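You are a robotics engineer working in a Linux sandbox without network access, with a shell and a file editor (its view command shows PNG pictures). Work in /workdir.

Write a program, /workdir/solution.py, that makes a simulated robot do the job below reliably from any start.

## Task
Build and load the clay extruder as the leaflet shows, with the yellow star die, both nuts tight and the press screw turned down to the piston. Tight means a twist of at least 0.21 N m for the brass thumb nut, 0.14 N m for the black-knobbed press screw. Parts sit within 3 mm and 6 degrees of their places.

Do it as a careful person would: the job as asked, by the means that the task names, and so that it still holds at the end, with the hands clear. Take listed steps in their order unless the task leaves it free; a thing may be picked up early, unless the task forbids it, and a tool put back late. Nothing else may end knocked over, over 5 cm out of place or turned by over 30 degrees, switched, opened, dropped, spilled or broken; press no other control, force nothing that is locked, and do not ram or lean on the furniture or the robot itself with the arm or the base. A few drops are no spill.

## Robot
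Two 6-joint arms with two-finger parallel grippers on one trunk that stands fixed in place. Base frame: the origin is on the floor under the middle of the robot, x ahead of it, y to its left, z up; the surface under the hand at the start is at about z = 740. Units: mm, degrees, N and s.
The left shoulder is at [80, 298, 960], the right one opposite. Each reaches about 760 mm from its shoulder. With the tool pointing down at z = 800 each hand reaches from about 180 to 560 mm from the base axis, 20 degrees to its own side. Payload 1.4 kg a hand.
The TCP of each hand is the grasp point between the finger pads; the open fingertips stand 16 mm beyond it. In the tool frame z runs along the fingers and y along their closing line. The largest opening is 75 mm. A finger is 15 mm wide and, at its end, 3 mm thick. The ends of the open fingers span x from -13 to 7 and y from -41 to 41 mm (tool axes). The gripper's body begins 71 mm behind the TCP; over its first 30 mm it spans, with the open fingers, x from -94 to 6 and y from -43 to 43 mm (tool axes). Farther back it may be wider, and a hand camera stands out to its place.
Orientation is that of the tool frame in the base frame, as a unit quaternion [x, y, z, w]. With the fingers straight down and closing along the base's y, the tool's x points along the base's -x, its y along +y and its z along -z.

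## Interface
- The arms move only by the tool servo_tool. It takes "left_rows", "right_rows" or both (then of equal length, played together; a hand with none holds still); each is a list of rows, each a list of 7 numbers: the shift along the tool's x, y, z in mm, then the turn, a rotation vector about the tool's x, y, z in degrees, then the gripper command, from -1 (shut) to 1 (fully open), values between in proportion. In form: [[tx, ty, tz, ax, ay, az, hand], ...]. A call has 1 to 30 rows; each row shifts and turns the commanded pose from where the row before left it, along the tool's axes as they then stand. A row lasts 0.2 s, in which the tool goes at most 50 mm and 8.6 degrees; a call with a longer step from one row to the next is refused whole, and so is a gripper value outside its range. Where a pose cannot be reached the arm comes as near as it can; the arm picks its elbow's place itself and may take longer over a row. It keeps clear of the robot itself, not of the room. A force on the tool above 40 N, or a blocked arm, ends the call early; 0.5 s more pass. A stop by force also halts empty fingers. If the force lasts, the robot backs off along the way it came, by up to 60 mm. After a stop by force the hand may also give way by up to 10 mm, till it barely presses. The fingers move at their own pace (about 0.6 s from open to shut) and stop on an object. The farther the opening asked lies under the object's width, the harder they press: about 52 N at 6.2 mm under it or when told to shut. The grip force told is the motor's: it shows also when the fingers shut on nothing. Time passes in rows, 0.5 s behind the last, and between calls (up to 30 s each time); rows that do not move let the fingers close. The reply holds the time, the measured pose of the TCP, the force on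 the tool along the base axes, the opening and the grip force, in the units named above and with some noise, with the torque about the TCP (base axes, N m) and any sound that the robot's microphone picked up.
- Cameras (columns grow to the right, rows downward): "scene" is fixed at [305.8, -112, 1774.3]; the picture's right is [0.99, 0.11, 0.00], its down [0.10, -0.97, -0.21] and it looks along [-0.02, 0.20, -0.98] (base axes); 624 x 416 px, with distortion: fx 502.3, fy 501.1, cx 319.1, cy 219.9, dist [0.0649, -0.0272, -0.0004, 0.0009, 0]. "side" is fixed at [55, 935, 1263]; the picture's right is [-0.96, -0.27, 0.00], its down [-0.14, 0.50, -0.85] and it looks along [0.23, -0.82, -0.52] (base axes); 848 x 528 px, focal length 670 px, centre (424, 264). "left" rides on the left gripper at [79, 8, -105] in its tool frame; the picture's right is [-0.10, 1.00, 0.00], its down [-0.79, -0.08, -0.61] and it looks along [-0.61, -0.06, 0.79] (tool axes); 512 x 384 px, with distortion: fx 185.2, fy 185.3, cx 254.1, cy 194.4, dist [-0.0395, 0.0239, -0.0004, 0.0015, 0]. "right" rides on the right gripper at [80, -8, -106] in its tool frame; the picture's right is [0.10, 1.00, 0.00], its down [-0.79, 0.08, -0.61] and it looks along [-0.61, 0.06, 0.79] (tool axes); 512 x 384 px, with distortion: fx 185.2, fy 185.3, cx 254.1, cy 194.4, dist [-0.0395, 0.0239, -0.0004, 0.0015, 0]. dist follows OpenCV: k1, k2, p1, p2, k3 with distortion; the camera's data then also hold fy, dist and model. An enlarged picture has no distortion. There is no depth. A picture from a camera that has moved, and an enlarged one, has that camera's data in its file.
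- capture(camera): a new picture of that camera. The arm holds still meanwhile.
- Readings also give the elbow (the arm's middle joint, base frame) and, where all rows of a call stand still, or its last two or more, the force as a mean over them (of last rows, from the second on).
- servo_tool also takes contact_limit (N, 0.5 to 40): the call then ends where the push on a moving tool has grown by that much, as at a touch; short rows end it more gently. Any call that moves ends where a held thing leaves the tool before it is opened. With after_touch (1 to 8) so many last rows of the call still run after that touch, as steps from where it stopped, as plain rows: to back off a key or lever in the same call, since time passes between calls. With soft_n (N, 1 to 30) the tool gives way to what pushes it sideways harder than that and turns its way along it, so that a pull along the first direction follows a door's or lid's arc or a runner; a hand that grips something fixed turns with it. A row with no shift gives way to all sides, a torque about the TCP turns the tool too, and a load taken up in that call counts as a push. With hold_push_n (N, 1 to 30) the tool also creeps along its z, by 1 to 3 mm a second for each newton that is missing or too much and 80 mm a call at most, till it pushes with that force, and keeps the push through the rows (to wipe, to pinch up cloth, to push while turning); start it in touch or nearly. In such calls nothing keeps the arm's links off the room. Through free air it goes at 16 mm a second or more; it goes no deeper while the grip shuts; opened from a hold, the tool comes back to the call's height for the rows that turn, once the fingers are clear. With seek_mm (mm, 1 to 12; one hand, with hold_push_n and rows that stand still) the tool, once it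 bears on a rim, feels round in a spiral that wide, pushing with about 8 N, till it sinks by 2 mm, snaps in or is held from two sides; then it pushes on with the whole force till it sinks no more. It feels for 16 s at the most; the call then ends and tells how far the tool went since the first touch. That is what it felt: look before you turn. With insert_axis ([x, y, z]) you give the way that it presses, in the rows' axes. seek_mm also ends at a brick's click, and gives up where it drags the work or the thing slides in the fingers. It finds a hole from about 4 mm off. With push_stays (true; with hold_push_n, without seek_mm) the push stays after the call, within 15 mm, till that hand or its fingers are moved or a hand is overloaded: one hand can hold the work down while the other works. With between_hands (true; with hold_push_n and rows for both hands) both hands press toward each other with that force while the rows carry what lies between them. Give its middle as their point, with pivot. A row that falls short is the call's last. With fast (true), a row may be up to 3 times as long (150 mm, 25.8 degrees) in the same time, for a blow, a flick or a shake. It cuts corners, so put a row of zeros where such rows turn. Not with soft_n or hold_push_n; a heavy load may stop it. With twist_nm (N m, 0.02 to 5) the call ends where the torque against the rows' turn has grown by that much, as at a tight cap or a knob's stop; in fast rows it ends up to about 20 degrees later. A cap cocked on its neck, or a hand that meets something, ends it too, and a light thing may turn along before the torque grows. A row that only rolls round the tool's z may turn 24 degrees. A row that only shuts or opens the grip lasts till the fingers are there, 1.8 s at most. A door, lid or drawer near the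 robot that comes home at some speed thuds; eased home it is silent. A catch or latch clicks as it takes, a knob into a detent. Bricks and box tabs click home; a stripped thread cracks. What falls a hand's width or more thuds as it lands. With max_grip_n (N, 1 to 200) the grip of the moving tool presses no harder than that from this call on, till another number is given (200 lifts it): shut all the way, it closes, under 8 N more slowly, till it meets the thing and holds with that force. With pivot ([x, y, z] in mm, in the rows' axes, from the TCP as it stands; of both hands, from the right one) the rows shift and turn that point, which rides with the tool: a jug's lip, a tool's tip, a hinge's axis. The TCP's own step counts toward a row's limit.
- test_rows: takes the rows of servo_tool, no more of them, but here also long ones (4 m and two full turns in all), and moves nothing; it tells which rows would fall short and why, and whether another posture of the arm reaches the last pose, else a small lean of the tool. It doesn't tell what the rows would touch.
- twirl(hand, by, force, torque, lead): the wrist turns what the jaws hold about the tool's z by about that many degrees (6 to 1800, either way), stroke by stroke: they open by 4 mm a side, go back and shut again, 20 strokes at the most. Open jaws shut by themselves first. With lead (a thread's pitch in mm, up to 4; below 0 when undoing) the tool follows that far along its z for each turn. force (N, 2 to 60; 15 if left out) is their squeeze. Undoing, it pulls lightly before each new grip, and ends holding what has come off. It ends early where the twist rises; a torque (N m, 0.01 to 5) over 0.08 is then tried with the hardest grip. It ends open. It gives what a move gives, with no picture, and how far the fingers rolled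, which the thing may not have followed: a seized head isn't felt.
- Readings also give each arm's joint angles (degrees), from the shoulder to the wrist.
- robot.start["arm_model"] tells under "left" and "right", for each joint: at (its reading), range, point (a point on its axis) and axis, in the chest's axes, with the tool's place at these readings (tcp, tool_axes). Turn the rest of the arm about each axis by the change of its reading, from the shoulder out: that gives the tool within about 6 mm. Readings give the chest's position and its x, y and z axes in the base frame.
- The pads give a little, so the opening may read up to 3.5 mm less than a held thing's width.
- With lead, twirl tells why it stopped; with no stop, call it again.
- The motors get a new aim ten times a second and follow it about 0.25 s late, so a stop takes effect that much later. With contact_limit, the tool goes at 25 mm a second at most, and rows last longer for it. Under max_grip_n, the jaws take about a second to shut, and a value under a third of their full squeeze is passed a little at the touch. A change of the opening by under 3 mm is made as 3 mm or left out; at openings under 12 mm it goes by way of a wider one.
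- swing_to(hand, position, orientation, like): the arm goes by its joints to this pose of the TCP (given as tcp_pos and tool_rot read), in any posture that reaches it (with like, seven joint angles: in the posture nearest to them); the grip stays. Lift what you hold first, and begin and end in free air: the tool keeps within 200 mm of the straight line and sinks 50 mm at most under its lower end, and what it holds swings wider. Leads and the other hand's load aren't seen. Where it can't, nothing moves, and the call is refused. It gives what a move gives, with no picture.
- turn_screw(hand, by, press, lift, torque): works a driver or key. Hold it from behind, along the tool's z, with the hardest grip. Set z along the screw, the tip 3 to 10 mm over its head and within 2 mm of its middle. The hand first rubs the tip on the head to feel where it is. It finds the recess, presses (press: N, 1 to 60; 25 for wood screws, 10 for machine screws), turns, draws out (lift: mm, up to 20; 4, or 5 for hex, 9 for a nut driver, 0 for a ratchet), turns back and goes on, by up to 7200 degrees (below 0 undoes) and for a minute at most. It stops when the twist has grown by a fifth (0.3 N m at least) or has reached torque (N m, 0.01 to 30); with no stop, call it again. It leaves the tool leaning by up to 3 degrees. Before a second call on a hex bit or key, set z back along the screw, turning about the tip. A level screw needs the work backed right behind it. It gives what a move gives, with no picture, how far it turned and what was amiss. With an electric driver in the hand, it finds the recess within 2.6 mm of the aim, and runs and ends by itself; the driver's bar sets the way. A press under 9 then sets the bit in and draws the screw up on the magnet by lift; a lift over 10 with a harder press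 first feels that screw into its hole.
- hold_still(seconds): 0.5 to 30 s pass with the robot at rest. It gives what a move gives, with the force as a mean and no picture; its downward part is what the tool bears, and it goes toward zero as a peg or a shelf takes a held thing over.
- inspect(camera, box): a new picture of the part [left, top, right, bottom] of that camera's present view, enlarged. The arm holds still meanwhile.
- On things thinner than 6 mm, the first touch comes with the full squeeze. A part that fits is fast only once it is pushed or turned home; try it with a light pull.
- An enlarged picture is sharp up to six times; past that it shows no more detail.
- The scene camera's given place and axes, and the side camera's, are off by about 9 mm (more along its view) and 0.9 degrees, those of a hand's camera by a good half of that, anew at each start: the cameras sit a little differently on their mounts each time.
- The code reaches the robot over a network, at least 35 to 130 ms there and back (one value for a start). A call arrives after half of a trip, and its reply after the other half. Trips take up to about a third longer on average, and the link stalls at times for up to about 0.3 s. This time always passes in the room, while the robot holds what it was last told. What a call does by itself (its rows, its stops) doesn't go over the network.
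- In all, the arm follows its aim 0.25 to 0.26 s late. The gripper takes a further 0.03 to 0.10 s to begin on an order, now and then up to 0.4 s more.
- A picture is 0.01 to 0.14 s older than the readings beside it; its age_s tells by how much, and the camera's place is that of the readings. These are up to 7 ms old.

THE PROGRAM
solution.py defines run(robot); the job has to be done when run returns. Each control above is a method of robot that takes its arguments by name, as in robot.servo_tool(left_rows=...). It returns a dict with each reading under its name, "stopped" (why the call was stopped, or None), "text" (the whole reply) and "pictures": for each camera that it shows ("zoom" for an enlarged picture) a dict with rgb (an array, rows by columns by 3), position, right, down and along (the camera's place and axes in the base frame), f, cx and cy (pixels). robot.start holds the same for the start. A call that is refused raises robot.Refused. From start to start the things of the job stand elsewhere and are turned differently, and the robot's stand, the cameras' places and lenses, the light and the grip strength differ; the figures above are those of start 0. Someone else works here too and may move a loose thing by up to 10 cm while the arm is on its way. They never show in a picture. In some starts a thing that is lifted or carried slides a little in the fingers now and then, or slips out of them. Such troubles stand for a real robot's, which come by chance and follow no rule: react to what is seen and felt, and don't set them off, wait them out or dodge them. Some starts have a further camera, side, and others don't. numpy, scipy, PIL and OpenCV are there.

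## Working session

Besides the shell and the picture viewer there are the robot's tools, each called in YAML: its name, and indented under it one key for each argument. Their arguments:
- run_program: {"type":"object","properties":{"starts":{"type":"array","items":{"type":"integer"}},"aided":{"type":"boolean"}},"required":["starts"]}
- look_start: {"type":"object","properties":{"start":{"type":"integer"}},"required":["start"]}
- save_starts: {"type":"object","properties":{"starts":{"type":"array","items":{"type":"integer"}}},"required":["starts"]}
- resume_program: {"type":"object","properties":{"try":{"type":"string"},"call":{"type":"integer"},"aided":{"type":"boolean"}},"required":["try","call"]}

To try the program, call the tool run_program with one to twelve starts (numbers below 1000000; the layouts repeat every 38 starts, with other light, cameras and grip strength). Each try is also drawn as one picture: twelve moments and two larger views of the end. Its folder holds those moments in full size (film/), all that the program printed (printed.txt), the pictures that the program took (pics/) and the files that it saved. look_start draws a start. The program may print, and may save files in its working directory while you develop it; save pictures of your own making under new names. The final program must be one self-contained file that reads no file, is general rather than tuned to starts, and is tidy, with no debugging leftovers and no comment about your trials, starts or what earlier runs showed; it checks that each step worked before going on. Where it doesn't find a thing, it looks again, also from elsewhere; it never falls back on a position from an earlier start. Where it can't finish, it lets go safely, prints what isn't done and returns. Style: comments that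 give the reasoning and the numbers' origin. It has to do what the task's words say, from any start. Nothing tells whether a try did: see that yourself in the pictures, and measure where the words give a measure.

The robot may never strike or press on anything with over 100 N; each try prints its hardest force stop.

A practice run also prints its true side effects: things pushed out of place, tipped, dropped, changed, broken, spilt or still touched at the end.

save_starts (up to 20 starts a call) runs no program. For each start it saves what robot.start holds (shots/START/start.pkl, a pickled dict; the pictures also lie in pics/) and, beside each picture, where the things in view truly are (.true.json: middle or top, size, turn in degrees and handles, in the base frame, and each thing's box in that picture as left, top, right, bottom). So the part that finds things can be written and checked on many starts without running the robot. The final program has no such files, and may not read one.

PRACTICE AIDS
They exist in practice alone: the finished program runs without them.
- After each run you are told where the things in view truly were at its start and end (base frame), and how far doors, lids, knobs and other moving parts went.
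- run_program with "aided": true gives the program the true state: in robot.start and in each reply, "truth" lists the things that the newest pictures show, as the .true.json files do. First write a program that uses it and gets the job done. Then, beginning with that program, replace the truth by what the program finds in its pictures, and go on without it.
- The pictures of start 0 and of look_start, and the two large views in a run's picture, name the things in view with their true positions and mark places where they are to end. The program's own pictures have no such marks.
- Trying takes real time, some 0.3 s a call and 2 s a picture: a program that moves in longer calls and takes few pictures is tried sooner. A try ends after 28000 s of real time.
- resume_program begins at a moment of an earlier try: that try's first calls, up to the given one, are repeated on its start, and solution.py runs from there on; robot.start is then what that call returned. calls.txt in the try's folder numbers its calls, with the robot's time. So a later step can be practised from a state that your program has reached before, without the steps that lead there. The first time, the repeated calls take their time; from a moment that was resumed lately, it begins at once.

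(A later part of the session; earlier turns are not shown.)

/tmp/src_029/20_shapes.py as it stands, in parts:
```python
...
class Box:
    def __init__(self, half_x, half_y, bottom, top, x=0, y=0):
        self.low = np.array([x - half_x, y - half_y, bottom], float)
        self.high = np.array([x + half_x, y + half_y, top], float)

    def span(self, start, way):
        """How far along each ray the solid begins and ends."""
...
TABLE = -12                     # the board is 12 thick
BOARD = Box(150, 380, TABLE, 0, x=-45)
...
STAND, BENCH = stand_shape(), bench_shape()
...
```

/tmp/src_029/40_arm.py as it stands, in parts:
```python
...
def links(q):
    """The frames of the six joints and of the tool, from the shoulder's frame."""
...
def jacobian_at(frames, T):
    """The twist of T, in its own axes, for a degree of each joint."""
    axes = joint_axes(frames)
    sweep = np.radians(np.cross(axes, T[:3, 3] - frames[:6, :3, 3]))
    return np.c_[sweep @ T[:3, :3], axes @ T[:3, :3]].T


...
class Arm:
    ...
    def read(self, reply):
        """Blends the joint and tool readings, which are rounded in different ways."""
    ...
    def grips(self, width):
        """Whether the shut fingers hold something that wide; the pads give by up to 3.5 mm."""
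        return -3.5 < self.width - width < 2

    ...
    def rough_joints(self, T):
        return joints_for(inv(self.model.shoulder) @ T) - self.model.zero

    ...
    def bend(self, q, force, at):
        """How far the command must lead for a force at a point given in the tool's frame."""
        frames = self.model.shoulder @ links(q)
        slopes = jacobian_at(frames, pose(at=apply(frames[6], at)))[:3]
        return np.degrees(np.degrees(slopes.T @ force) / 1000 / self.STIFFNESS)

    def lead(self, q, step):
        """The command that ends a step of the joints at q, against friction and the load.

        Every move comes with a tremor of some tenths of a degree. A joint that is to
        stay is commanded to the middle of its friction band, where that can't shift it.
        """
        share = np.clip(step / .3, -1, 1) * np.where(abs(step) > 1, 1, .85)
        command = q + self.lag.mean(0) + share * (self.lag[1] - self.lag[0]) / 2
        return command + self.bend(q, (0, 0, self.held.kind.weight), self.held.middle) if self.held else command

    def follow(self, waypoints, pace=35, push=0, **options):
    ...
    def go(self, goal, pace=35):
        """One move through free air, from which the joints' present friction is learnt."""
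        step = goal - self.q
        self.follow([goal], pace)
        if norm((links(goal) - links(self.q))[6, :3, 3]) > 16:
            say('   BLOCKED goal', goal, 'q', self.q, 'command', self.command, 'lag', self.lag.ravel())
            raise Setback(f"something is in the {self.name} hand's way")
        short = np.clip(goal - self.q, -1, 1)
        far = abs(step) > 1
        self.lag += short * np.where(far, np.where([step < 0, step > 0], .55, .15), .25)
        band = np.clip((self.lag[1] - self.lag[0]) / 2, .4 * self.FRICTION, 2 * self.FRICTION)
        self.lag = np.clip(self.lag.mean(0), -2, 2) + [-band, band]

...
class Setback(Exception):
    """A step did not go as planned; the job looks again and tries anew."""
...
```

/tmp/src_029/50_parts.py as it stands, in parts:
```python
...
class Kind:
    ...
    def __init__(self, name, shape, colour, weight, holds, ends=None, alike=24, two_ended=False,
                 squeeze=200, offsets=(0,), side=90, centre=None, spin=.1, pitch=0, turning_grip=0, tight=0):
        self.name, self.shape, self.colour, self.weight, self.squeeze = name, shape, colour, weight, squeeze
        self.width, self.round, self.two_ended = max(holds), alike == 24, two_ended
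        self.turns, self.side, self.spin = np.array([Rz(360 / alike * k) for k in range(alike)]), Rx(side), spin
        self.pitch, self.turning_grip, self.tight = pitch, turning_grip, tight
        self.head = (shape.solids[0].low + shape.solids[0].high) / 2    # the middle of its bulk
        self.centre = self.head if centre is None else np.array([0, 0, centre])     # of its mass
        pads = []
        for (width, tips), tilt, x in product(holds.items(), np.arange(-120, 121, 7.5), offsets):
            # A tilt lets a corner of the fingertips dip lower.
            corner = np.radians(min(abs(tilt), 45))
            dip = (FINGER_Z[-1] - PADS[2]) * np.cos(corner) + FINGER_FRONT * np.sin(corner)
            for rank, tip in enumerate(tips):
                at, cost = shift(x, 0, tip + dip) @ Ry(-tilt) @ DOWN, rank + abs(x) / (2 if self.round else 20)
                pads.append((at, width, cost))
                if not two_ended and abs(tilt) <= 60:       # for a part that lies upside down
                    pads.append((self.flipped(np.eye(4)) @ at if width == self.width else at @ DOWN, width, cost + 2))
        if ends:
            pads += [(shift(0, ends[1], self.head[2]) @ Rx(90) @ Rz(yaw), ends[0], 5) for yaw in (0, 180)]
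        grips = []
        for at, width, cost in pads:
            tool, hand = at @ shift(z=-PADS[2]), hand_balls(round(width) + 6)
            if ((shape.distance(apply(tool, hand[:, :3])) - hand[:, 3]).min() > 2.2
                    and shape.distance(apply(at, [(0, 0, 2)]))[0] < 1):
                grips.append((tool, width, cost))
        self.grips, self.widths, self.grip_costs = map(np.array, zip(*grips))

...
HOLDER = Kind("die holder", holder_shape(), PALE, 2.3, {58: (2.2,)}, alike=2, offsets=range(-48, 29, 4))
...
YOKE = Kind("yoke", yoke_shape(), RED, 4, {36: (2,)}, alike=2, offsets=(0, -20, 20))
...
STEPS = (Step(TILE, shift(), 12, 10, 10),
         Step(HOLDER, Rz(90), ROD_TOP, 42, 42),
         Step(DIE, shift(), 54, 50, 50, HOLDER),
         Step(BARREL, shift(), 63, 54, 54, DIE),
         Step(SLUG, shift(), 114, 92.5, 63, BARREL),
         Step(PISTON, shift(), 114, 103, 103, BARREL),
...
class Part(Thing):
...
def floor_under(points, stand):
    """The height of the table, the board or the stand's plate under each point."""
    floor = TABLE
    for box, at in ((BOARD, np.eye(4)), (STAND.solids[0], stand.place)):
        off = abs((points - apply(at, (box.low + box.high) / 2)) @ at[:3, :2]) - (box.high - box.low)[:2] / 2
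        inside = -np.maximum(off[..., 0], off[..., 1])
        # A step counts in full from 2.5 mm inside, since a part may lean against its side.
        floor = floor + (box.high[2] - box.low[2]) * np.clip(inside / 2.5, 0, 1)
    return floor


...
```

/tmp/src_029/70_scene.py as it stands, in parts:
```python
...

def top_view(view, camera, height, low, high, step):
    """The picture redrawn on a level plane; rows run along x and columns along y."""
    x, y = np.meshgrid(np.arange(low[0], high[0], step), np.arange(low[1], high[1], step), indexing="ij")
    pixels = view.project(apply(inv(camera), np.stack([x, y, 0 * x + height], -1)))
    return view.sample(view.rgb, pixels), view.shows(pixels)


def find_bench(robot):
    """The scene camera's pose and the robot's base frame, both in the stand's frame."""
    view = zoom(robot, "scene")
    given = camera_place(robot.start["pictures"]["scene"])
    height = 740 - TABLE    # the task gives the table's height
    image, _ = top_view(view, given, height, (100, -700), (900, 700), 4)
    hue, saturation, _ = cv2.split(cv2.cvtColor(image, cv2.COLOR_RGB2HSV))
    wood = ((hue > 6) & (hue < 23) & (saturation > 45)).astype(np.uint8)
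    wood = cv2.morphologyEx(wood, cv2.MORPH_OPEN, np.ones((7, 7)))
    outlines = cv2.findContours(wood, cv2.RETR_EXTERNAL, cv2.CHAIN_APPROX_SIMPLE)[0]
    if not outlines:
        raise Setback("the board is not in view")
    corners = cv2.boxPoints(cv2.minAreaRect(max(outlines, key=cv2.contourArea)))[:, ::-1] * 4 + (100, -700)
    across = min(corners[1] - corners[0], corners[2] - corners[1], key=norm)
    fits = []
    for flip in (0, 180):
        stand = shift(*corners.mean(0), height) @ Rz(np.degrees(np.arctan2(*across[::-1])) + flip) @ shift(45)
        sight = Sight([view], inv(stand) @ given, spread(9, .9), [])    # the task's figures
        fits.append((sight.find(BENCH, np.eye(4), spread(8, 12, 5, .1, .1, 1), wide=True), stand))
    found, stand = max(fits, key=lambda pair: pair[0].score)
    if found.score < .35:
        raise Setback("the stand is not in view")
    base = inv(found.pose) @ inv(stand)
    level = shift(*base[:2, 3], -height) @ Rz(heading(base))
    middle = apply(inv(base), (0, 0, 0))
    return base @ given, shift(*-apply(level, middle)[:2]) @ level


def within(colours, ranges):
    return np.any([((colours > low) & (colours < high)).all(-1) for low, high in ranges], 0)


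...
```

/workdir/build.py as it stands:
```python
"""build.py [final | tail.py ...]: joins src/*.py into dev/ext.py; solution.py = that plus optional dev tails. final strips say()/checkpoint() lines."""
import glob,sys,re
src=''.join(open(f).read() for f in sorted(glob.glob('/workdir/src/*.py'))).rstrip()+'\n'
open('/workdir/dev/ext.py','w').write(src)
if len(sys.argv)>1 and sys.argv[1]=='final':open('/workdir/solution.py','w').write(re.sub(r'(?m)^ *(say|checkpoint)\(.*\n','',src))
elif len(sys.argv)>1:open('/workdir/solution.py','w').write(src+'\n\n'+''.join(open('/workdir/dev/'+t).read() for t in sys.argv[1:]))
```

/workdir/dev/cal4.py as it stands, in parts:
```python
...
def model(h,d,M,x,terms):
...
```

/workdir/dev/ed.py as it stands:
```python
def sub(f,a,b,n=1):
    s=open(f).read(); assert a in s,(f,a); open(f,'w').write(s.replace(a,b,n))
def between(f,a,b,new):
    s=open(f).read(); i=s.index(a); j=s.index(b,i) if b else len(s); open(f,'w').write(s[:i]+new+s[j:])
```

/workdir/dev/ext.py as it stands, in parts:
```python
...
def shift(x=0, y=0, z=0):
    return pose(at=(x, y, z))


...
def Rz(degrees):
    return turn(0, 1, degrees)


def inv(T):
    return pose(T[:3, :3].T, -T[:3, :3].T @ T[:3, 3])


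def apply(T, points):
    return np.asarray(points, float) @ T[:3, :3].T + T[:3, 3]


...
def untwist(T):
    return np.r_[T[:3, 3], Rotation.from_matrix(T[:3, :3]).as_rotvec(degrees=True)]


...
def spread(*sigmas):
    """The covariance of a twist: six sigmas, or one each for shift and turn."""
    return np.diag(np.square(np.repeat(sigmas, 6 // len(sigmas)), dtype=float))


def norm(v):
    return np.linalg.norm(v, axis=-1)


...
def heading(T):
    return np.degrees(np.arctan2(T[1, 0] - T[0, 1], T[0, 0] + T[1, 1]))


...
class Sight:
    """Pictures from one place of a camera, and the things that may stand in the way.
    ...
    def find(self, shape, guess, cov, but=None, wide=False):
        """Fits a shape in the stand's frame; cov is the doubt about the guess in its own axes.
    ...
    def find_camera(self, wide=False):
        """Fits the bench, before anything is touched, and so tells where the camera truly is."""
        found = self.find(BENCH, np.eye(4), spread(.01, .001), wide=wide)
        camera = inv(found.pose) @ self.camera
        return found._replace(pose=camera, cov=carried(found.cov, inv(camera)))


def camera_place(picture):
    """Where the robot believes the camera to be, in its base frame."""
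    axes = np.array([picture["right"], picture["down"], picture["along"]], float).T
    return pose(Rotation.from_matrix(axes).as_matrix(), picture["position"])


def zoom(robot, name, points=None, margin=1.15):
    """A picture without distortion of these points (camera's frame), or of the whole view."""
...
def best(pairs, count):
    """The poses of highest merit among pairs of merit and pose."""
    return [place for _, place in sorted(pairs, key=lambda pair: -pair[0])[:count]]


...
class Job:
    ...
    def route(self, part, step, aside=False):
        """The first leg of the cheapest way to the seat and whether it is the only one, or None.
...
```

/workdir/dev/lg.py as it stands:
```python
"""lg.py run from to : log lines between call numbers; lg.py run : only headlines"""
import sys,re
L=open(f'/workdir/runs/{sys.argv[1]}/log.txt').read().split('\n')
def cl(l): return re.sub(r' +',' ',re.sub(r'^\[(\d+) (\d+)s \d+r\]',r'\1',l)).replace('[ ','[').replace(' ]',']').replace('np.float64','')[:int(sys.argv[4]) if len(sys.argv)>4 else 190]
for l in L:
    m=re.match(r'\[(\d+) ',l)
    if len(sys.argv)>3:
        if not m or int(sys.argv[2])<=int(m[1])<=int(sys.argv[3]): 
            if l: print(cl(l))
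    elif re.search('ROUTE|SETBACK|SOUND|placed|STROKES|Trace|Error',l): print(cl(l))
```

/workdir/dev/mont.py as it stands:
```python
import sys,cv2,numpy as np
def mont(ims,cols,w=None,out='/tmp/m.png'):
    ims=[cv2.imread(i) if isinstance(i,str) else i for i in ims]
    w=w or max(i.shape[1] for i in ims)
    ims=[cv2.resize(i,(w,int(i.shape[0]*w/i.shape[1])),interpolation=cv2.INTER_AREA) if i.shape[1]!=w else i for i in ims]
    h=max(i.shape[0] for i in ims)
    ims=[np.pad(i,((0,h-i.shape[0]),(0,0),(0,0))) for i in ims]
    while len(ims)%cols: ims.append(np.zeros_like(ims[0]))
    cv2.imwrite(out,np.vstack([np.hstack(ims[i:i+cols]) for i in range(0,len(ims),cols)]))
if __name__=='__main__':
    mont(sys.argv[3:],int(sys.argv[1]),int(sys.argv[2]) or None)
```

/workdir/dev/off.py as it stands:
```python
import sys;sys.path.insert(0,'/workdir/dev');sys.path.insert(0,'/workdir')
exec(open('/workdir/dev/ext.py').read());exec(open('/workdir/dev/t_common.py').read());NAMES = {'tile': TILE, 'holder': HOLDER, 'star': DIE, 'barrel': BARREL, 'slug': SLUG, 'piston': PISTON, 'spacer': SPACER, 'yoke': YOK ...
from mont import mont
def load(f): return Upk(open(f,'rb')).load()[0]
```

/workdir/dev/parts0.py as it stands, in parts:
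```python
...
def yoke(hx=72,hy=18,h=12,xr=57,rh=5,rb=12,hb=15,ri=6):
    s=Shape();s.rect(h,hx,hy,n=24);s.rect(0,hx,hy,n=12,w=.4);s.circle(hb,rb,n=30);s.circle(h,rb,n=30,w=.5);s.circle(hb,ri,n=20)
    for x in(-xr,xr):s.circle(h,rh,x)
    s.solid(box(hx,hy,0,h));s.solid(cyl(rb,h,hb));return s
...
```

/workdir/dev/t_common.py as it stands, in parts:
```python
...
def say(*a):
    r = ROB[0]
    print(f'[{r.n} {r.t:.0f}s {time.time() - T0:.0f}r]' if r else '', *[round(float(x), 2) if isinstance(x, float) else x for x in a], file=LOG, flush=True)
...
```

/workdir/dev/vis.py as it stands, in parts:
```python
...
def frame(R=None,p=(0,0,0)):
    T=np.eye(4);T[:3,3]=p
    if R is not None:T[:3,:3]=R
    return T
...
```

```bash
cd /workdir && for d in runs/03[0-4]*; do echo == $d; cut -c1-150 $d/printed.txt | tail -14; sed -n '/^def run(robot):/,$p' $d/solution.py | tail -9 | cut -c1-200 | grep -v "^    def show\|YOKE.grips\|restore"; done; python3 dev/lg.py 029_start6 440 475 200 | grep -v settled
```

```text
== runs/030_start6
4 1 cmd 40 z 5.0 [-3.8  6.8] [-0.2, 2.6, -3.1] [58.4, 60.8, 0.0, 58.3, 26.6, 95.8, 11.8] 
4 1 cmd 44 z 5.9 [-5.7  8.6] [0.2, -1.0, -4.2] [58.5, 60.7, 0.0, 57.8, 27.8, 95.9, 11.8] 
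4 1 cmd 48 z 7.5 [-7.5 11.8] [1.5, -0.5, -5.1] [58.5, 60.6, 0.0, 57.3, 29.6, 95.9, 11.8] 
4 1 cmd 52 z 8.1 [-7.7 13.3] [0.2, -0.4, -3.8] [58.4, 60.6, 0.0, 57.0, 30.3, 95.8, 11.8] 
4 1 cmd 56 z 8.5 [-8.7 15.1] [-0.5, 1.2, -4.9] [58.4, 60.5, 0.0, 57.0, 30.9, 95.8, 11.8] 
0 8 cmd 56 z 8.8 [-9.1 15.5] [0.7, -0.9, -4.8] [58.4, 60.4, 0.0, 57.0, 31.1, 95.8, 11.8] 
2 10 cmd 76 z 24.1 [-10.4  18.9] [2.3, -5.2, -5.9] [58.4, 59.5, 0.0, 54.9, 35.1, 95.8, 11.7] 
-5 6 cmd 46 z 20.3 [-7.3 13. ] [0.0, 0.1, -2.9] [58.4, 59.7, 0.0, 55.9, 32.1, 95.8, 11.8] 
5 10 cmd 96 z 42.9 [-11.3  18.8] [-1.5, 2.6, -3.7] [58.4, 58.7, 0.0, 51.9, 39.2, 95.8, 11.7] 
-10 5 cmd 46 z 24.1 [-5.8 11.8] [-0.6, -0.3, -2.8] [58.3, 59.6, 0.0, 55.4, 32.3, 95.8, 11.8] 
12 5 cmd 106 z 58.3 [-7.5 15.2] [2.5, -3.9, -4.6] [58.3, 58.9, 0.0, 48.4, 41.8, 95.7, 11.7] 
-12 5 cmd 46 z 23.7 [-6.1  9.3] [-0.5, 1.1, -2.7] [58.5, 60.2, 0.0, 54.3, 32.8, 95.9, 11.8] 
25 3 cmd 121 z 72.8 [-7.7 14.5] [-2.7, 4.2, -5.7] [58.3, 59.2, 0.0, 44.3, 45.7, 95.7, 11.6] 
0 10 cmd 121 z 73.4 [-8.  14.4] [0.2, 1.0, -4.3] [58.4, 59.2, 0.0, 44.2, 45.7, 95.7, 11.6] 
    def up(dz,n,**k):
        nonlocal r,cmd
        v=R.from_quat(r['left_tool_rot']).inv().apply([0,0,dz])
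        r=robot.servo_tool(left_rows=[[*map(float,v),0,0,0,-1]]*n,**k); cmd+=dz*n
        z=r['left_tcp_pos'][2]-p0[2]
        print(dz,n,'cmd',cmd,'z',round(z,1),np.round(np.array(r['left_tcp_pos'])-p0,1)[:2],r['left_ft_force'],r['left_joint angles'],(r['stopped'] or '')[:60])
        if r['stopped']: cmd=z
    for i in range(14): up(4,1)
    up(0,8); up(2,10); up(-5,6); up(5,10); up(-10,5); up(12,5); up(-12,5); up(25,3); up(0,10)
== runs/031_start6
lead [ 0.16 -2.18 -3.13 -1.18  0.29  0.05] [-53.3   -4.97 -31.19   0.93  -6.38  -0.86]
1 dz 0.0 dev [ 4.2  0.2  7.8 -0.1  0.4 -0. ] 9 trail [-0.  -1.6  1.2 -0.1 -0.  -0.1]
2 dz 0.5 dev [-4.2 -1.3  3.7  0.2 -0.8 -0.2] 6 trail [-0.  -1.   1.4  0.4 -0.  -0.1]
3 dz 1.7 dev [-12.3  -2.8   0.1   0.5  -2.1  -0.4] 13 trail [-0.  -0.4  1.4  1.1  0.1 -0.1]
4 dz 1.4 dev [-20.3  -3.8  -5.2   0.6  -3.1  -0.4] 21 trail [ 0.   0.3  1.7  1.1 -0.  -0.1]
5 dz 2.7 dev [-27.9  -4.9  -9.3   0.9  -4.2  -0.6] 30 trail [-0.   0.9  1.8  1.6  0.  -0.1]
6 dz 6.2 dev [-32.8  -6.3 -12.6   1.   -5.2  -0.7] 36 trail [ 0.1  1.5  1.5  2.3 -0.1 -0.2]
the left arm was stopped: stopped in row 1 (left hand): the arm was blocked; the commanded pose is now the measured one
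        for k in range(1, 11):
            arm.send([c0 + (cmd - c0) * k / 8]); show(k)
        arm.send([arm.command] * 15); show('still')
        c1 = arm.command.copy()
        arm.send(np.linspace(c1, c0, 8)); show('back')
        for n in (4, 6, 9, 16):
            arm.send(np.linspace(c0, cmd, n + 1)[1:]); show(f'n{n}')
            arm.send(np.linspace(cmd, c0, 8)); show('back')
    except Setback as e: print(e)
== runs/032_start6
32/0.7 the force on the tool cha | z 796.5

>> [0, 0, -4] [0, 0, 0] 1
3/0.1  | 7/0.2  | 10/0.3  | 14/0.3  | 18/0.3  | 21/0.3  | 25/0.7  | 29/0.6  | 33/1.9  | 36/1.9  | 40/1.9  | 43/1.9  | 48/2.8  | 51/2.8  | 55/2.8  | 59
>> [0, 0, 3] [0, -0.5, 0] 1
85/7.0  | 83/7.1  | 80/6.9  | 78/7.1  | 75/7.0  | 73/6.8  | 71/7.4  | 68/7.2  | 66/7.2  | 63/7.0  | 61/7.3  | 59/7.3  | 56/7.0  | 54/6.7  | 52/6.9  | 
>> [0, 0, -1] [0, 1, 0] 1
34/6.2  | 32/6.0  | 31/5.5  | 32/5.5  | 32/5.5  | 33/5.6  | 34/5.8  | 35/5.9  | 35/6.0  | 37/6.1  | 37/6.2  | 38/6.4  | 39/6.3  | 39/6.5  | 41/6.6  | 
>> [0, 0, 6] [0, 0, 0] 1
37/6.4  | 32/6.1  | 27/5.5  | 18/3.8  | 12/3.0  | 9/2.2  | 9/1.3  | 12/0.8  | 17/1.4  | 23/3.0  | 22/3.2  | 27/3.7  | 26/3.5  | 28/3.7  | 
>> [0, 0, 0] [0, 0, 0] 5
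28/3.7  | 28/3.7  | 
        print('\n>>',d,a,n)
        for i in range(m):
            if mv(np.array(d,float),a,n): break
    mv(np.array([0,0,-3.]),[0,0,0],10,contact_limit=.5)
    until([0,0,-4],[0,0,0],22)
    until([0,0,3],[0,-.5,0],22)
    until([0,0,-1],[0,1,0],16)
    until([0,0,6],[0,0,0],14)
    until([0,0,0],[0,0,0],2,5)
== runs/033_start6
the left arm was stopped: stopped in row 20 (left hand): the arm was blocked; the commanded pose is now the measured one
stopped dz 4.4 0 trail [0. 0. 0. 0. 0. 0.]
still dz 4.5 0 trail [ 0. -0. -0.  0. -0. -0.]
    arm.held = Part(YOKE, inv(g)); start = arm.tool
    goal = arm.joints(shift(z=12) @ start); cmd = arm.lead(goal, goal - arm.q); c0 = arm.command.copy()
    try:
        for n in (20, 14, 10, 7, 4, 2):
            arm.send(np.linspace(c0, cmd, n + 1)[1:]); show(f'n{n}')
            arm.send(np.linspace(cmd, c0, 8)); show('back')
    except Setback as e:
        print(e); show('stopped'); arm.send([arm.command] * 5); show('still')
== runs/034_start6
>> [0, 0, 0] [0, 0, 0] 4
0,0/0.0 z2 |
>> [-6.6, -0.6, -4] [0, -0.8, 0] 1
-6,-4/-0.7 z2 |-13,-6/-1.8 z4 |-19,-9/-3.0 z5 |-26,-13/-4.0 z5 |-32,-16/-5.1 z7 |-43,-23/-6.8 z2 the arm was blocked; the |[58.6, 61.3, 0.0, 57.7, 27.

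>> [0, 0, 0] [0, 0, 0] 4
0,0/-0.0 z2 |
>> [-6.6, -0.6, -4] [0, 0, 0] 1
-7,-2/-1.2 z3 |-14,-5/-2.2 z5 |-13,-4/-2.3 z13 |-13,-4/-2.1 z20 |-13,-4/-2.1 z27 |-13,-6/-2.1 z32 |-14,-7/-2.3 z38 |-4,-1/-0.9 z55 |-42,-29/-6.8 z21 t

>> [0, 0, 0] [0, 0, 0] 4
-6,-4/-1.0 z15 |
>> [0, 0, 0] [0, -1, 0] 1
-18,-16/-3.2 z-1 |-24,-20/-4.4 z-8 |-9,-10/-1.7 z8 |-10,-9/-1.4 z8 |-11,-10/-1.6 z7 |-11,-10/-2.0 z6 |-13,-10/-2.3 z5 |-14,-11/-2.5 z4 |-15,-11/-2.9 z
        for i in range(m):
            if mv(np.array(d,float),a,n): break
    until([-6.6,-.6,-4],[0,-.8,0],12)
    until([0,0,0],[0,0,0],1,4)
    until([-6.6,-.6,-4],[0,-.8,0],10)
    until([0,0,0],[0,0,0],1,4)
    until([-6.6,-.6,-4],[0,0,0],10)
    until([0,0,0],[0,0,0],1,4)
    until([0,0,0],[0,-1,0],10)
443 hand 14.9 0.81 0.81 [1.31 0.38 -0.43 -0.01 0. 0.02] foot [1.31 0.4 -0.43]
445 stand 0.73 295.8 [2.62 -3.38 1.13 -0.08 -0.11 -0.49]
445 seat [2.56 -3.38 1.06 -0.1 -0.09 -0.46] off [0. 0.]
448 press [0. 0. -6.5] [0 0 0] foot [1.64 -1.28 1.13] turn [0.45 0.76 -0.01] [4.6 -3.2 3.9]
449 press [-2.5 0.77 -1.] [-0.3 0. -2.5] foot [-2.94 -1.26 -1.74] turn [-0.17 0.1 0.16] [-2.4 0.1 -1.7]
450 press [3.12 2.09 -1.] [0.45 0. -2.5] foot [-2.53 1.26 -14.49] turn [-1.22 -1.69 -0.1] [-4.5 2.4 -2.6]
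451 press [0. 0. -6.5] [0 0 0] foot [-2.46 -0.14 -6.73] turn [-0.55 -0.42 0.17] [5.4 -3.3 1.7]
452 lower 111.58 [0. 0.] [-1.34 2.75 111.78] [3.6 -2.1 0.3]
453 lower 95.78 [0. 0.] [-1.72 2.91 93.22] [-0.5 0.7 -0.7]
454 lower 77.22 [0. 0.] [-1.92 2.26 75.29] [1.9 -0.9 -0.2]
455 lower 59.29 [0. 0.] [-2.52 1.96 60.5] [-1.4 0.2 0.8]
456 lower 54.0 [0. 0.] [-2.36 1.98 53.46] [0.6 -0.6 3.7]
457 lower 54.0 [0.54 -0.45] [-2.44 1.65 53.9] [1.7 -0.9 3.6]
458 lower 54.0 [1.12 -0.84] [-2.28 3. 53.66] [-1.8 0.8 -0.4]
463 stand 0.66 273.9 [1.02 0.1 0.09 0.02 -0.05 -0.42]
463 placed spacer 28.1 0.67 176.0 [-0.75 0.34 1.07 -0.16 -0.24 -29.63]
466 CHECKPOINT spacer
466 ROUTE yoke right 0.62 36 [-1.31 0. 18.39 0. -7.5 0.] [-120.92 -269.08 18.39] False
469 measure yoke 0.78 212.6 [0.38 2.08 0.4] 0.17
```

```bash
cd /workdir && cat dev/ed.py dev/sv.py | head -30; cat > /tmp/e.py <<'E'
exec(open('/workdir/dev/ed.py').read())
between('70_scene.py','def find_bench(robot):','def within(','''def find_board(robot, name):
    """The robot's base frame in the stand's frame, as a fixed camera shows it, or None."""
    view = zoom(robot, name)
    given = camera_place(robot.start["pictures"][name])
    height = 740 - TABLE    # the task gives the table's height
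    image, shown = top_view(view, given, height, (100, -700), (900, 700), 4)
    hue, saturation, _ = cv2.split(cv2.cvtColor(image, cv2.COLOR_RGB2HSV))
    for least in (45, 25, 80):      # how strongly the wood is coloured depends on the light
        wood = ((hue > 6) & (hue < 23) & (saturation > least) & shown).astype(np.uint8)
        wood = cv2.morphologyEx(wood, cv2.MORPH_OPEN, np.ones((7, 7)))
        outlines = cv2.findContours(wood, cv2.RETR_EXTERNAL, cv2.CHAIN_APPROX_SIMPLE)[0]
        if not outlines:
            continue
        corners = cv2.boxPoints(cv2.minAreaRect(max(outlines, key=cv2.contourArea)))[:, ::-1] * 4 + (100, -700)
        across, along = sorted((corners[1] - corners[0], corners[2] - corners[1]), key=norm)
        middle = shift(*corners.mean(0), height) @ Rz(np.degrees(np.arctan2(*across[::-1])))
        unseen = BOARD.high[1] - norm(along) / 2    # either end may lie outside the picture
        fits = []
        for y, flip in product((0, unseen, -unseen) if abs(unseen) > 8 else (0,), (0, 180)):
            stand = middle @ shift(y=y) @ Rz(flip) @ shift(-BOARD.middle[0])
            sight = Sight([view], inv(stand) @ given, FIXED_CAMERA, [])
            fits.append((sight.find(BENCH, np.eye(4), spread(8, 12, 5, .1, .1, 1), wide=True), stand))
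        found, stand = max(fits, key=lambda pair: pair[0].score)
        say('BOARD', name, least, unseen, [round(float(f.score), 2) for f, _ in fits])
        if found.score > .35:
            seen = stand @ found.pose
            return inv(shift(*seen[:2, 3], height) @ Rz(heading(seen)))


def find_bench(robot):
    """The scene camera's pose and the robot's base frame, both in the stand's frame."""
    given = camera_place(robot.start["pictures"]["scene"])
    for name in ("scene", "side", "scene"):
        if name in robot.start["pictures"] and (base := find_board(robot, name)) is not None:
            found = Sight([zoom(robot, "scene")], base @ given, 2 * FIXED_CAMERA, []).find_camera(wide=True)
            say('SCENE', found.score)
            if found.score > .35:
                return found.pose, base
    raise Setback("the stand is not in view")


''')
sub('70_scene.py','def top_view(','''FIXED_CAMERA = spread(9, .9)    # how far it is from its given place, by the task's figures


def top_view(''')
sub('20_shapes.py','''        self.high = np.array([x + half_x, y + half_y, top], float)
''','''        self.high = np.array([x + half_x, y + half_y, top], float)
        self.middle = (self.low + self.high) / 2
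''')
sub('50_parts.py','(shape.solids[0].low + shape.solids[0].high) / 2    #','shape.solids[0].middle      #')
sub('50_parts.py','apply(at, (box.low + box.high) / 2)','apply(at, box.middle)')
sub('40_arm.py','''        """Whether the shut fingers hold something that wide; the pads give by up to 3.5 mm."""
        return -3.5 < self.width - width < 2''','''        """Whether the shut fingers hold something that wide. The pads give by up to
        3.5 mm, and a fingertip may bear on the hub of a nut or knob."""
        return -3.5 < self.width - width < 5''')
sub('40_arm.py','''    def lead(self, q, step):''','''    def droop(self, q):
        """The part of the held thing's sag that is left uncorrected, as a turn about its middle.

        The robot takes itself for blocked when its command turns 6 degrees ahead of
        the tool, as it would while a stretched arm takes up the yoke.
        """
        if not self.held:
            return np.zeros(6)
        frames = self.model.shoulder @ links(q)
        slopes = jacobian_at(frames, frames[6] @ shift(*self.held.middle))
        tilt = slopes[3:] @ self.bend(q, (0, 0, self.held.kind.weight), self.held.middle)
        excess = tilt * max(0, 1 - 4 / (norm(tilt) + 1e-9))
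        return np.linalg.solve(slopes.T @ slopes + .1 * np.eye(6), slopes[3:].T @ excess)

    def lead(self, q, step):''')
sub('40_arm.py','''        return command + self.bend(q, (0, 0, self.held.kind.weight), self.held.middle) if self.held else command
''','''        if self.held:
            command += self.bend(q, (0, 0, self.held.kind.weight), self.held.middle) - self.droop(q)
        return command
''')
sub('40_arm.py','short = np.clip(goal - self.q, -1, 1)','short = np.clip(goal - self.droop(goal) - self.q, -1, 1)')
E
python3 /tmp/e.py; python3 build.py; cat > /tmp/a.py <<'E'
exec(open("/workdir/dev/off.py").read())
import glob
for s in (3,4,5,6,7,8,9,11,12,13):
    d=glob.glob(f'runs/02[89]_start{s}')[-1]
    job=load(sorted(glob.glob(d+'/ck_*'),key=lambda f:int(f.split('_')[-1][:-4]))[0])
    out=[]
    for k,step in ((YOKE,STEPS[8]),(HOLDER,STEPS[1])):
        part=next(p for p in job.loose if p.kind is k)
        leg,direct=job.route(part,step)
        arm=leg.arm; arm.held=Part(k,inv(k.grips[leg.grip]))
        for T in (leg.start,leg.end,shift(z=45)@leg.end):
            q=arm.rough_joints(T); fr=arm.model.shoulder@links(q)
            J=jacobian_at(fr,fr[6]@shift(*arm.held.middle))
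            out.append(f"{norm(J[3:]@arm.bend(q,(0,0,k.weight),arm.held.middle)):.1f}/{abs(arm.droop(q)).max():.1f}/{norm(J[:3]@arm.droop(q)):.1f}")
        arm.held=None
    print(s,*out)
E
python3 /tmp/a.py
```

```text
def sub(f,a,b,n=1):
    s=open(f).read(); assert a in s,(f,a); open(f,'w').write(s.replace(a,b,n))
def between(f,a,b,new):
    s=open(f).read(); i=s.index(a); j=s.index(b,i) if b else len(s); open(f,'w').write(s[:i]+new+s[j:])
exec(open('/workdir/dev/off.py').read())
import glob
def mkview(t): 
    png,f,c=t; return View(dict(rgb=cv2.imdecode(png,1),f=f,cx=c[0]+.5,cy=c[1]+.5))
SURV={int(f.split('start')[1].split('/')[0]):f for f in sorted(glob.glob('/workdir/runs/0*/survey.pkl'))}
def survey_data(s):
    d=pickle.load(open(SURV[s],'rb')); d['views']=[mkview(v) for v in d['views']]
    S=np.mean([t['centre'] for t in d['truth'] if 'spacer' in t['name']],0)-(55,195,37)
    d['S']=S; d['parts']=[(k,np.array(t['centre'])-S,t) for t in d['truth'] for n,k in NAMES.items() if n in t['name']]
    return d
def close_data(s):
    out=[]
    for c in pickle.load(open(SURV[s].replace('survey','close'),'rb')):
        out.append((c['name'],c['middle'],Sight([mkview(c['views'][0])],c['camera'],c['doubt'],[Thing(finger_shape(round(c['width'])),c['tool'])])))
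    return outTraceback (most recent call last):
  File "/tmp/e.py", line 2, in <module>
    between('70_scene.py','def find_bench(robot):','def within(','''def find_board(robot, name):
    ~~~~~~~^^^^^^^^^^^^^^^^^^^^^^^^^^^^^^^^^^^^^^^^^^^^^^^^^^^^^^^^^^^^^^^^^^^^^^^^^^^^^^^^^^^^^
        """The robot's base frame in the stand's frame, as a fixed camera shows it, or None."""
        ^^^^^^^^^^^^^^^^^^^^^^^^^^^^^^^^^^^^^^^^^^^^^^^^^^^^^^^^^^^^^^^^^^^^^^^^^^^^^^^^^^^^^^^
    ...<38 lines>...
    
    
    ''')
    ^^^^
  File "<string>", line 4, in between
FileNotFoundError: [Errno 2] No such file or directory: '70_scene.py'
Traceback (most recent call last):
  File "/tmp/a.py", line 14, in <module>
    out.append(f"{norm(J[3:]@arm.bend(q,(0,0,k.weight),arm.held.middle)):.1f}/{abs(arm.droop(q)).max():.1f}/{norm(J[:3]@arm.droop(q)):.1f}")
                                                                                   ^^^^^^^^^
AttributeError: 'Arm' object has no attribute 'droop'
```

```bash
cd /workdir && echo "import os; os.chdir('/workdir/src')" >> dev/ed.py && python3 /tmp/e.py; python3 build.py; python3 /tmp/a.py; cat > /tmp/b.py <<'E'
exec(open("/workdir/dev/off.py").read())
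import glob,json
from PIL import Image
def pic(f):
    d=json.load(open(f[:-4]+'.json')); d=dict(d); d['rgb']=np.array(Image.open(f).convert('RGB')); return d
f=sorted(glob.glob('runs/029_start17/pics/*zoom.png'))[0]; print(json.load(open(f[:-4]+'.json')))
print(pickle.load(open('shots/17/start.pkl','rb'))['pictures'].keys())
E
python3 /tmp/b.py
```

```text
3 2.2/0.0/0.0 1.8/0.0/0.0 1.8/0.0/0.0 1.2/0.0/0.0 1.4/0.0/0.0 1.5/0.0/0.0
4 3.6/0.0/0.0 3.5/0.0/0.0 3.5/0.0/0.0 0.9/0.0/0.0 1.7/0.0/0.0 1.7/0.0/0.0
5 4.8/0.7/0.1 3.7/0.0/0.0 3.7/0.0/0.0 2.4/0.0/0.0 2.7/0.0/0.0 2.7/0.0/0.0
6 5.3/1.2/0.1 4.2/0.2/0.0 4.2/0.2/0.0 1.3/0.0/0.0 2.3/0.0/0.0 2.3/0.0/0.0
7 4.9/0.8/0.1 3.8/0.0/0.0 3.8/0.0/0.0 1.6/0.0/0.0 2.0/0.0/0.0 2.0/0.0/0.0
8 3.8/0.0/0.0 3.1/0.0/0.0 3.1/0.0/0.0 1.5/0.0/0.0 1.6/0.0/0.0 1.7/0.0/0.0
9 2.9/0.0/0.0 2.5/0.0/0.0 2.5/0.0/0.0 0.8/0.0/0.0 1.2/0.0/0.0 1.2/0.0/0.0
11 4.5/0.5/0.1 3.6/0.0/0.0 3.6/0.0/0.0 1.9/0.0/0.0 2.0/0.0/0.0 2.0/0.0/0.0
12 3.8/0.0/0.0 3.1/0.0/0.0 3.1/0.0/0.0 1.4/0.0/0.0 1.9/0.0/0.0 2.0/0.0/0.0
13 1.8/0.0/0.0 2.9/0.0/0.0 2.9/0.0/0.0 1.4/0.0/0.0 1.8/0.0/0.0 1.8/0.0/0.0
{'position': [341.8, 452.0, 1808.4], 'right': [-0.9992, 0.0393, 0.0], 'down': [0.0354, 0.8994, -0.4356], 'along': [-0.0171, -0.4353, -0.9001], 'f': 535.5, 'cx': 319.1, 'cy': 218.3, 'age_s': 0.033}
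dict_keys(['scene', 'right', 'left', 'side'])
```

```bash
cd /workdir && sed -i 's|max(0, 1 - 4 / (norm(tilt) + 1e-9))|max(0, 1 - 3.8 / (norm(tilt) + 1e-9))|' src/40_arm.py && python3 - <<'E'
exec(open('/workdir/dev/ed.py').read())
sub('40_arm.py','''        The robot takes itself for blocked when its command turns 6 degrees ahead of
        the tool, as it would while a stretched arm takes up the yoke.''','''        The robot takes itself for blocked when its command turns 6 degrees ahead of the
        tool, as it would while a stretched arm takes up the yoke. Friction uses up 2 of them.''')
E
python3 build.py; cat > dev/tfb.py <<'E'
exec(open("/workdir/dev/off.py").read())
import glob,json
from PIL import Image
def pic(f):
    d=json.load(open(f[:-4]+'.json')); d['rgb']=np.array(Image.open(f).convert('RGB')); return d
class R:
    def inspect(s,camera,box): return dict(pictures=dict(zoom=s.z[camera]))
for n in map(int,sys.argv[1:]):
    d=[d for d in sorted(glob.glob(f'/workdir/runs/0[2-9]*_start{n}')) if glob.glob(d+'/sv_1[0-9].pkl') or n in (17,19)][-1]
    r=R(); r.start=pickle.load(open(f'/workdir/shots/{n}/start.pkl','rb'))
    r.z={'scene':pic(sorted(glob.glob(d+'/pics/*zoom.png'))[0]),'side':r.start['pictures'].get('side')}
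    t=[t for t in json.load(open(glob.glob(f'/workdir/shots/{n}/pics/*scene*.true.json')[0])) if 'stand' in t['name']]
    print(n,d[14:],t and t[0]['centre'])
    cam,base=find_bench(r); print('  ',untwist(inv(base)))
    if r.z['side']: b=find_board(r,'side'); print('   side',b is not None and untwist(inv(b)))
E
python3 dev/tfb.py 17 0 1 2 3 4 5 6 7 8 9 10 11 12 13 14 15 16 18 2>&1 | tr '\n' ' ' | sed 's/ \([0-9]* 0[0-9][0-9]_\)/\n\1/g; s/  */ /g' | cut -c1-330
```

```text
Traceback (most recent call last): File "/workdir/dev/tfb.py", line 12, in <module> t=[t for t in json.load(open(glob.glob(f'/workdir/shots/{n}/pics/*scene*.true.json')[0])) if 'stand' in t['name']] ~^^^^^^^^ TypeError: string indices must be integers, not 'str' 
```

```bash
cd /workdir && python3 - <<'E'
import json,glob
d=json.load(open(glob.glob('/workdir/shots/17/pics/*scene*.true.json')[0])); print(d.keys())
E
sed -i "s|\[0\])) if 'stand' in|[0]))['things'] if 'stand' in|" dev/tfb.py; python3 dev/tfb.py 17 0 1 2 3 4 5 6 7 8 9 10 11 12 13 14 15 16 18 2>&1 | tr '\n' ' ' | sed 's/ \([0-9]* 0[0-9][0-9]_\)/\n\1/g; s/  */ /g; s/ 752\. -*0\. -*0\.//g; s/BOARD//g' | cut -c1-300
```

```text
dict_keys(['time_s', 'things'])
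17 029_start17 [433.0, -30.0, 827.0]  scene 45 4.0 [0.74, 0.22] SCENE 0.74 [451.97 -27.69 0.72]  side 45 -147.88 [0.24, 0.21, 0.67, 0.23, 0.25, 0.23] side [428.35 -24.44 0. ]
0 028_start0 [383.0, 120.0, 827.0]  scene 45 -6.55 [0.75, 0.27] SCENE 0.75 [385.49 129.81 0.64]  side 45 2.0 [0.62, 0.21] side [394.32 127.87 0.41]
1 028_start1 [483.0, 20.0, 827.0]  scene 45 -14.0 [0.45, 0.68, 0.22, 0.68, 0.23, 0.68] SCENE 0.68 [467.21 20.56 -0.06]  side 45 -48.0 [0.65, 0.51, 0.65, 0.29, 0.65, 0.32] side [474.2 28.6 -0.01]
2 028_start2 [483.0, 120.0, 827.0]  scene 45 2.0 [0.25, 0.74] SCENE 0.74 [466.42 137.93 -0.45]  side 45 -16.0 [0.68, 0.41, 0.68, 0.42, 0.68, 0.42] side [477.65 128.85 -0.02]
3 029_start3 [433.0, 70.0, 827.0]  scene 45 6.0 [0.72, 0.22] SCENE 0.72 [452.51 101.27 -0.3 ]  side 45 -16.0 [0.7, 0.49, 0.7, 0.52, 0.7, 0.49] side [430.5 65.45 0.21]
4 029_start4 [433.0, 70.0, 827.0]  scene 45 -3.97 [0.52, 0.73] SCENE 0.72 [408.53 60.19 -0.5 ]  side 45 4.0 [0.69, 0.42] side [432.49 77.17 -0.09]
5 028_start5 [533.0, 70.0, 827.0]  scene 45 6.0 [0.68, 0.27] SCENE 0.68 [528.38 59.27 0.05]  side 45 -0.99 [0.68, 0.31] side [531.51 75.29 0.06]
6 029_start6 []  scene 45 8.0 [0.66, 0.24] SCENE 0.66 [529.82 53.01 0.14]  side 45 149.93 [0.37, 0.31, 0.28, 0.21, 0.5, 0.34] side [524.78 65.42 0.23]
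7 029_start7 []  scene 45 -4.0 [0.74, 0.28] SCENE 0.74 [533.31 43.31 -0.17]  side 45 -32.0 [0.71, 0.28, 0.71, 0.32, 0.54, 0.28] side [543.43 64.9 0.09]
8 029_start8 [433.0, 70.0, 827.0]  scene 45 -1.29 [0.73, 0.58] SCENE 0.73 [438.92 75.46 0.27]  side 45 4.38 [0.72, 0.27] side [430.11 81.08 0.3 ]
9 029_start9 [433.0, 120.0, 827.0]  scene 45 3.0 [0.57, 0.76] SCENE 0.76 [425.08 117.24 -0.43]  side 45 0.0 [0.73, 0.25] side [440.52 118.65 0.24]
10 028_start10 [433.0, -30.0, 827.0]  scene 45 4.0 [0.71, 0.52] SCENE 0.72 [429.75 -46.55 -0.29]  side 45 -55.13 [0.31, 0.8, 0.32, 0.57, 0.3, 0.8] side [431.48 -38.82 -0.12]
11 029_start11 [483.0, 70.0, 827.0]  scene 45 -4.0 [0.78, 0.24] SCENE 0.78 [494.1 73.67 0.07]  side 45 -8.0 [0.8, 0.28] side [485.2 68.42 -0.37]
12 029_start12 [433.0, 70.0, 827.0]  scene 45 -4.37 [0.74, 0.28] SCENE 0.74 [467.63 85.05 0.43]  side 45 -241.07 [0.31, 0.23, 0.28, 0.24, 0.31, 0.27]  side 25 -222.0 [0.31, 0.26, 0.33, 0.27, 0.3, 0.51] side [ 433.22 67.23 -179.86]
13 029_start13 [433.0, 20.0, 827.0]  scene 45 1.51 [0.71, 0.25] SCENE 0.71 [426.56 16.64 0.61]  side 45 -216.71 [0.33, 0.26, 0.26, 0.29, 0.35, 0.21] side [409.3 37.96 12.26]
14 029_start14 [533.0, 120.0, 827.0]  scene 45 8.0 [0.79, 0.25] SCENE 0.8 [509.37 115.61 -0.01]  side 45 -281.47 [0.29, 0.28, 0.28, 0.22, 0.31, 0.21]  side 25 -281.36 [0.29, 0.27, 0.27, 0.22, 0.31, 0.21]  side 80 -281.52 [0.29, 0.27, 0.28, 0.22, 0.3, 0.21] side False
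15 028_start15 [433.0, 20.0, 827.0]  scene 45 -0.84 [0.5, 0.7] SCENE 0.7 [414.36 15.93 -0.61]  side 45 -40.61 [0.46, 0.69, 0.44, 0.56, 0.28, 0.69] side [429.97 13.32 -0.24]
16 029_start16 [533.0, 170.0, 827.0]  scene 45 -1.4 [0.19, 0.75] SCENE 0.75 [530.99 147.73 -0.55]  side 45 -299.86 [0.29, 0.25, 0.31, 0.34, 0.3, 0.23]  side 25 -299.52 [0.31, 0.24, 0.31, 0.33, 0.3, 0.23]  side 80 -64.07 [0.32, 0.28, 0.32, 0.27, 0.31, 0.25] side False
18 028_start18 [433.0, 170.0, 827.0]  scene 45 -4.0 [0.65, 0.26] SCENE 0.65 [431.73 207.18 -0.28]  side 45 -81.7 [0.32, 0.72, 0.31, 0.33, 0.26, 0.72] side [437.52 172.46 -0.36] 
```

```bash
cd /workdir && cat > /tmp/e.py <<'E'
exec(open('/workdir/dev/ed.py').read())
between('70_scene.py','def find_board(','def within(','''def board_fits(robot, name):
    """Ways to fit the bench to a fixed camera's picture: each a score and the stand's pose in the base frame."""
    view = zoom(robot, name)
    given = camera_place(robot.start["pictures"][name])
    height = 740 - TABLE    # the task gives the table's height
    image, shown = top_view(view, given, height, (100, -700), (900, 700), 4)
    hue, saturation, _ = cv2.split(cv2.cvtColor(image, cv2.COLOR_RGB2HSV))
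    for least in (45, 25, 80):      # how strongly the wood is coloured depends on the light
        wood = ((hue > 6) & (hue < 23) & (saturation > least) & shown).astype(np.uint8)
        wood = cv2.morphologyEx(wood, cv2.MORPH_OPEN, np.ones((7, 7)))
        outlines = cv2.findContours(wood, cv2.RETR_EXTERNAL, cv2.CHAIN_APPROX_SIMPLE)[0]
        for outline in sorted(outlines, key=cv2.contourArea)[-1:]:
            corners = cv2.boxPoints(cv2.minAreaRect(outline))[:, ::-1] * 4 + (100, -700)
            across, along = sorted((corners[1] - corners[0], corners[2] - corners[1]), key=norm)
            middle = shift(*corners.mean(0), height) @ Rz(np.degrees(np.arctan2(*across[::-1])))
            unseen = BOARD.high[1] - norm(along) / 2    # either end may lie outside the picture
            for y, flip in product((0, unseen, -unseen) if abs(unseen) > 8 else (0,), (0, 180)):
                stand = middle @ shift(y=y) @ Rz(flip) @ shift(-BOARD.middle[0])
                sight = Sight([view], inv(stand) @ given, FIXED_CAMERA, [])
                found = sight.find(BENCH, np.eye(4), spread(8, 12, 5, .1, .1, 1), wide=True)
                stand = stand @ found.pose
                yield found.score, shift(*stand[:2, 3], height) @ Rz(heading(stand))


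def find_bench(robot):
    """The scene camera's pose and the robot's base frame, both in the stand's frame.

    A true fit scores about 0.7; with the board end for end, up to 0.6.
    """
    fits = []
    for name in ("scene", "side", "scene"):
        if name in robot.start["pictures"] and not any(score > .62 for score, _ in fits):
            fits += board_fits(robot, name)
    for stand in best(fits, 1):
        camera = inv(stand) @ camera_place(robot.start["pictures"]["scene"])
        found = Sight([zoom(robot, "scene")], camera, 2 * FIXED_CAMERA, []).find_camera(wide=True)
        say('SCENE', found.score, [round(float(score), 2) for score, _ in fits])
        if found.score > .35:
            return found.pose, inv(stand)
    raise Setback("the stand is not in view")


''')
sub('../dev/tfb.py',"    if r.z['side']: b=find_board(r,'side'); print('   side',b is not None and untwist(inv(b)))\n","")
E
python3 /tmp/e.py; python3 build.py; time python3 dev/tfb.py 17 4 12 2>&1 | cut -c1-200
```

```text
17 029_start17 [433.0, -30.0, 827.0]
 SCENE 0.74 [0.74, 0.22, 0.74, 0.22, 0.74, 0.23]
   [451.99 -27.67 752.     0.     0.     0.73]
4 029_start4 [433.0, 70.0, 827.0]
 SCENE 0.72 [0.52, 0.73, 0.52, 0.73, 0.52, 0.73]
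   [408.5   60.18 752.     0.     0.    -0.5 ]
12 029_start12 [433.0, 70.0, 827.0]
 SCENE 0.74 [0.74, 0.28, 0.74, 0.28, 0.2, 0.18, 0.74, 0.28, 0.19, 0.22]
   [467.62  85.05 752.     0.     0.     0.43]
real	0m3.523s
user	0m3.585s
sys	0m0.127s
```

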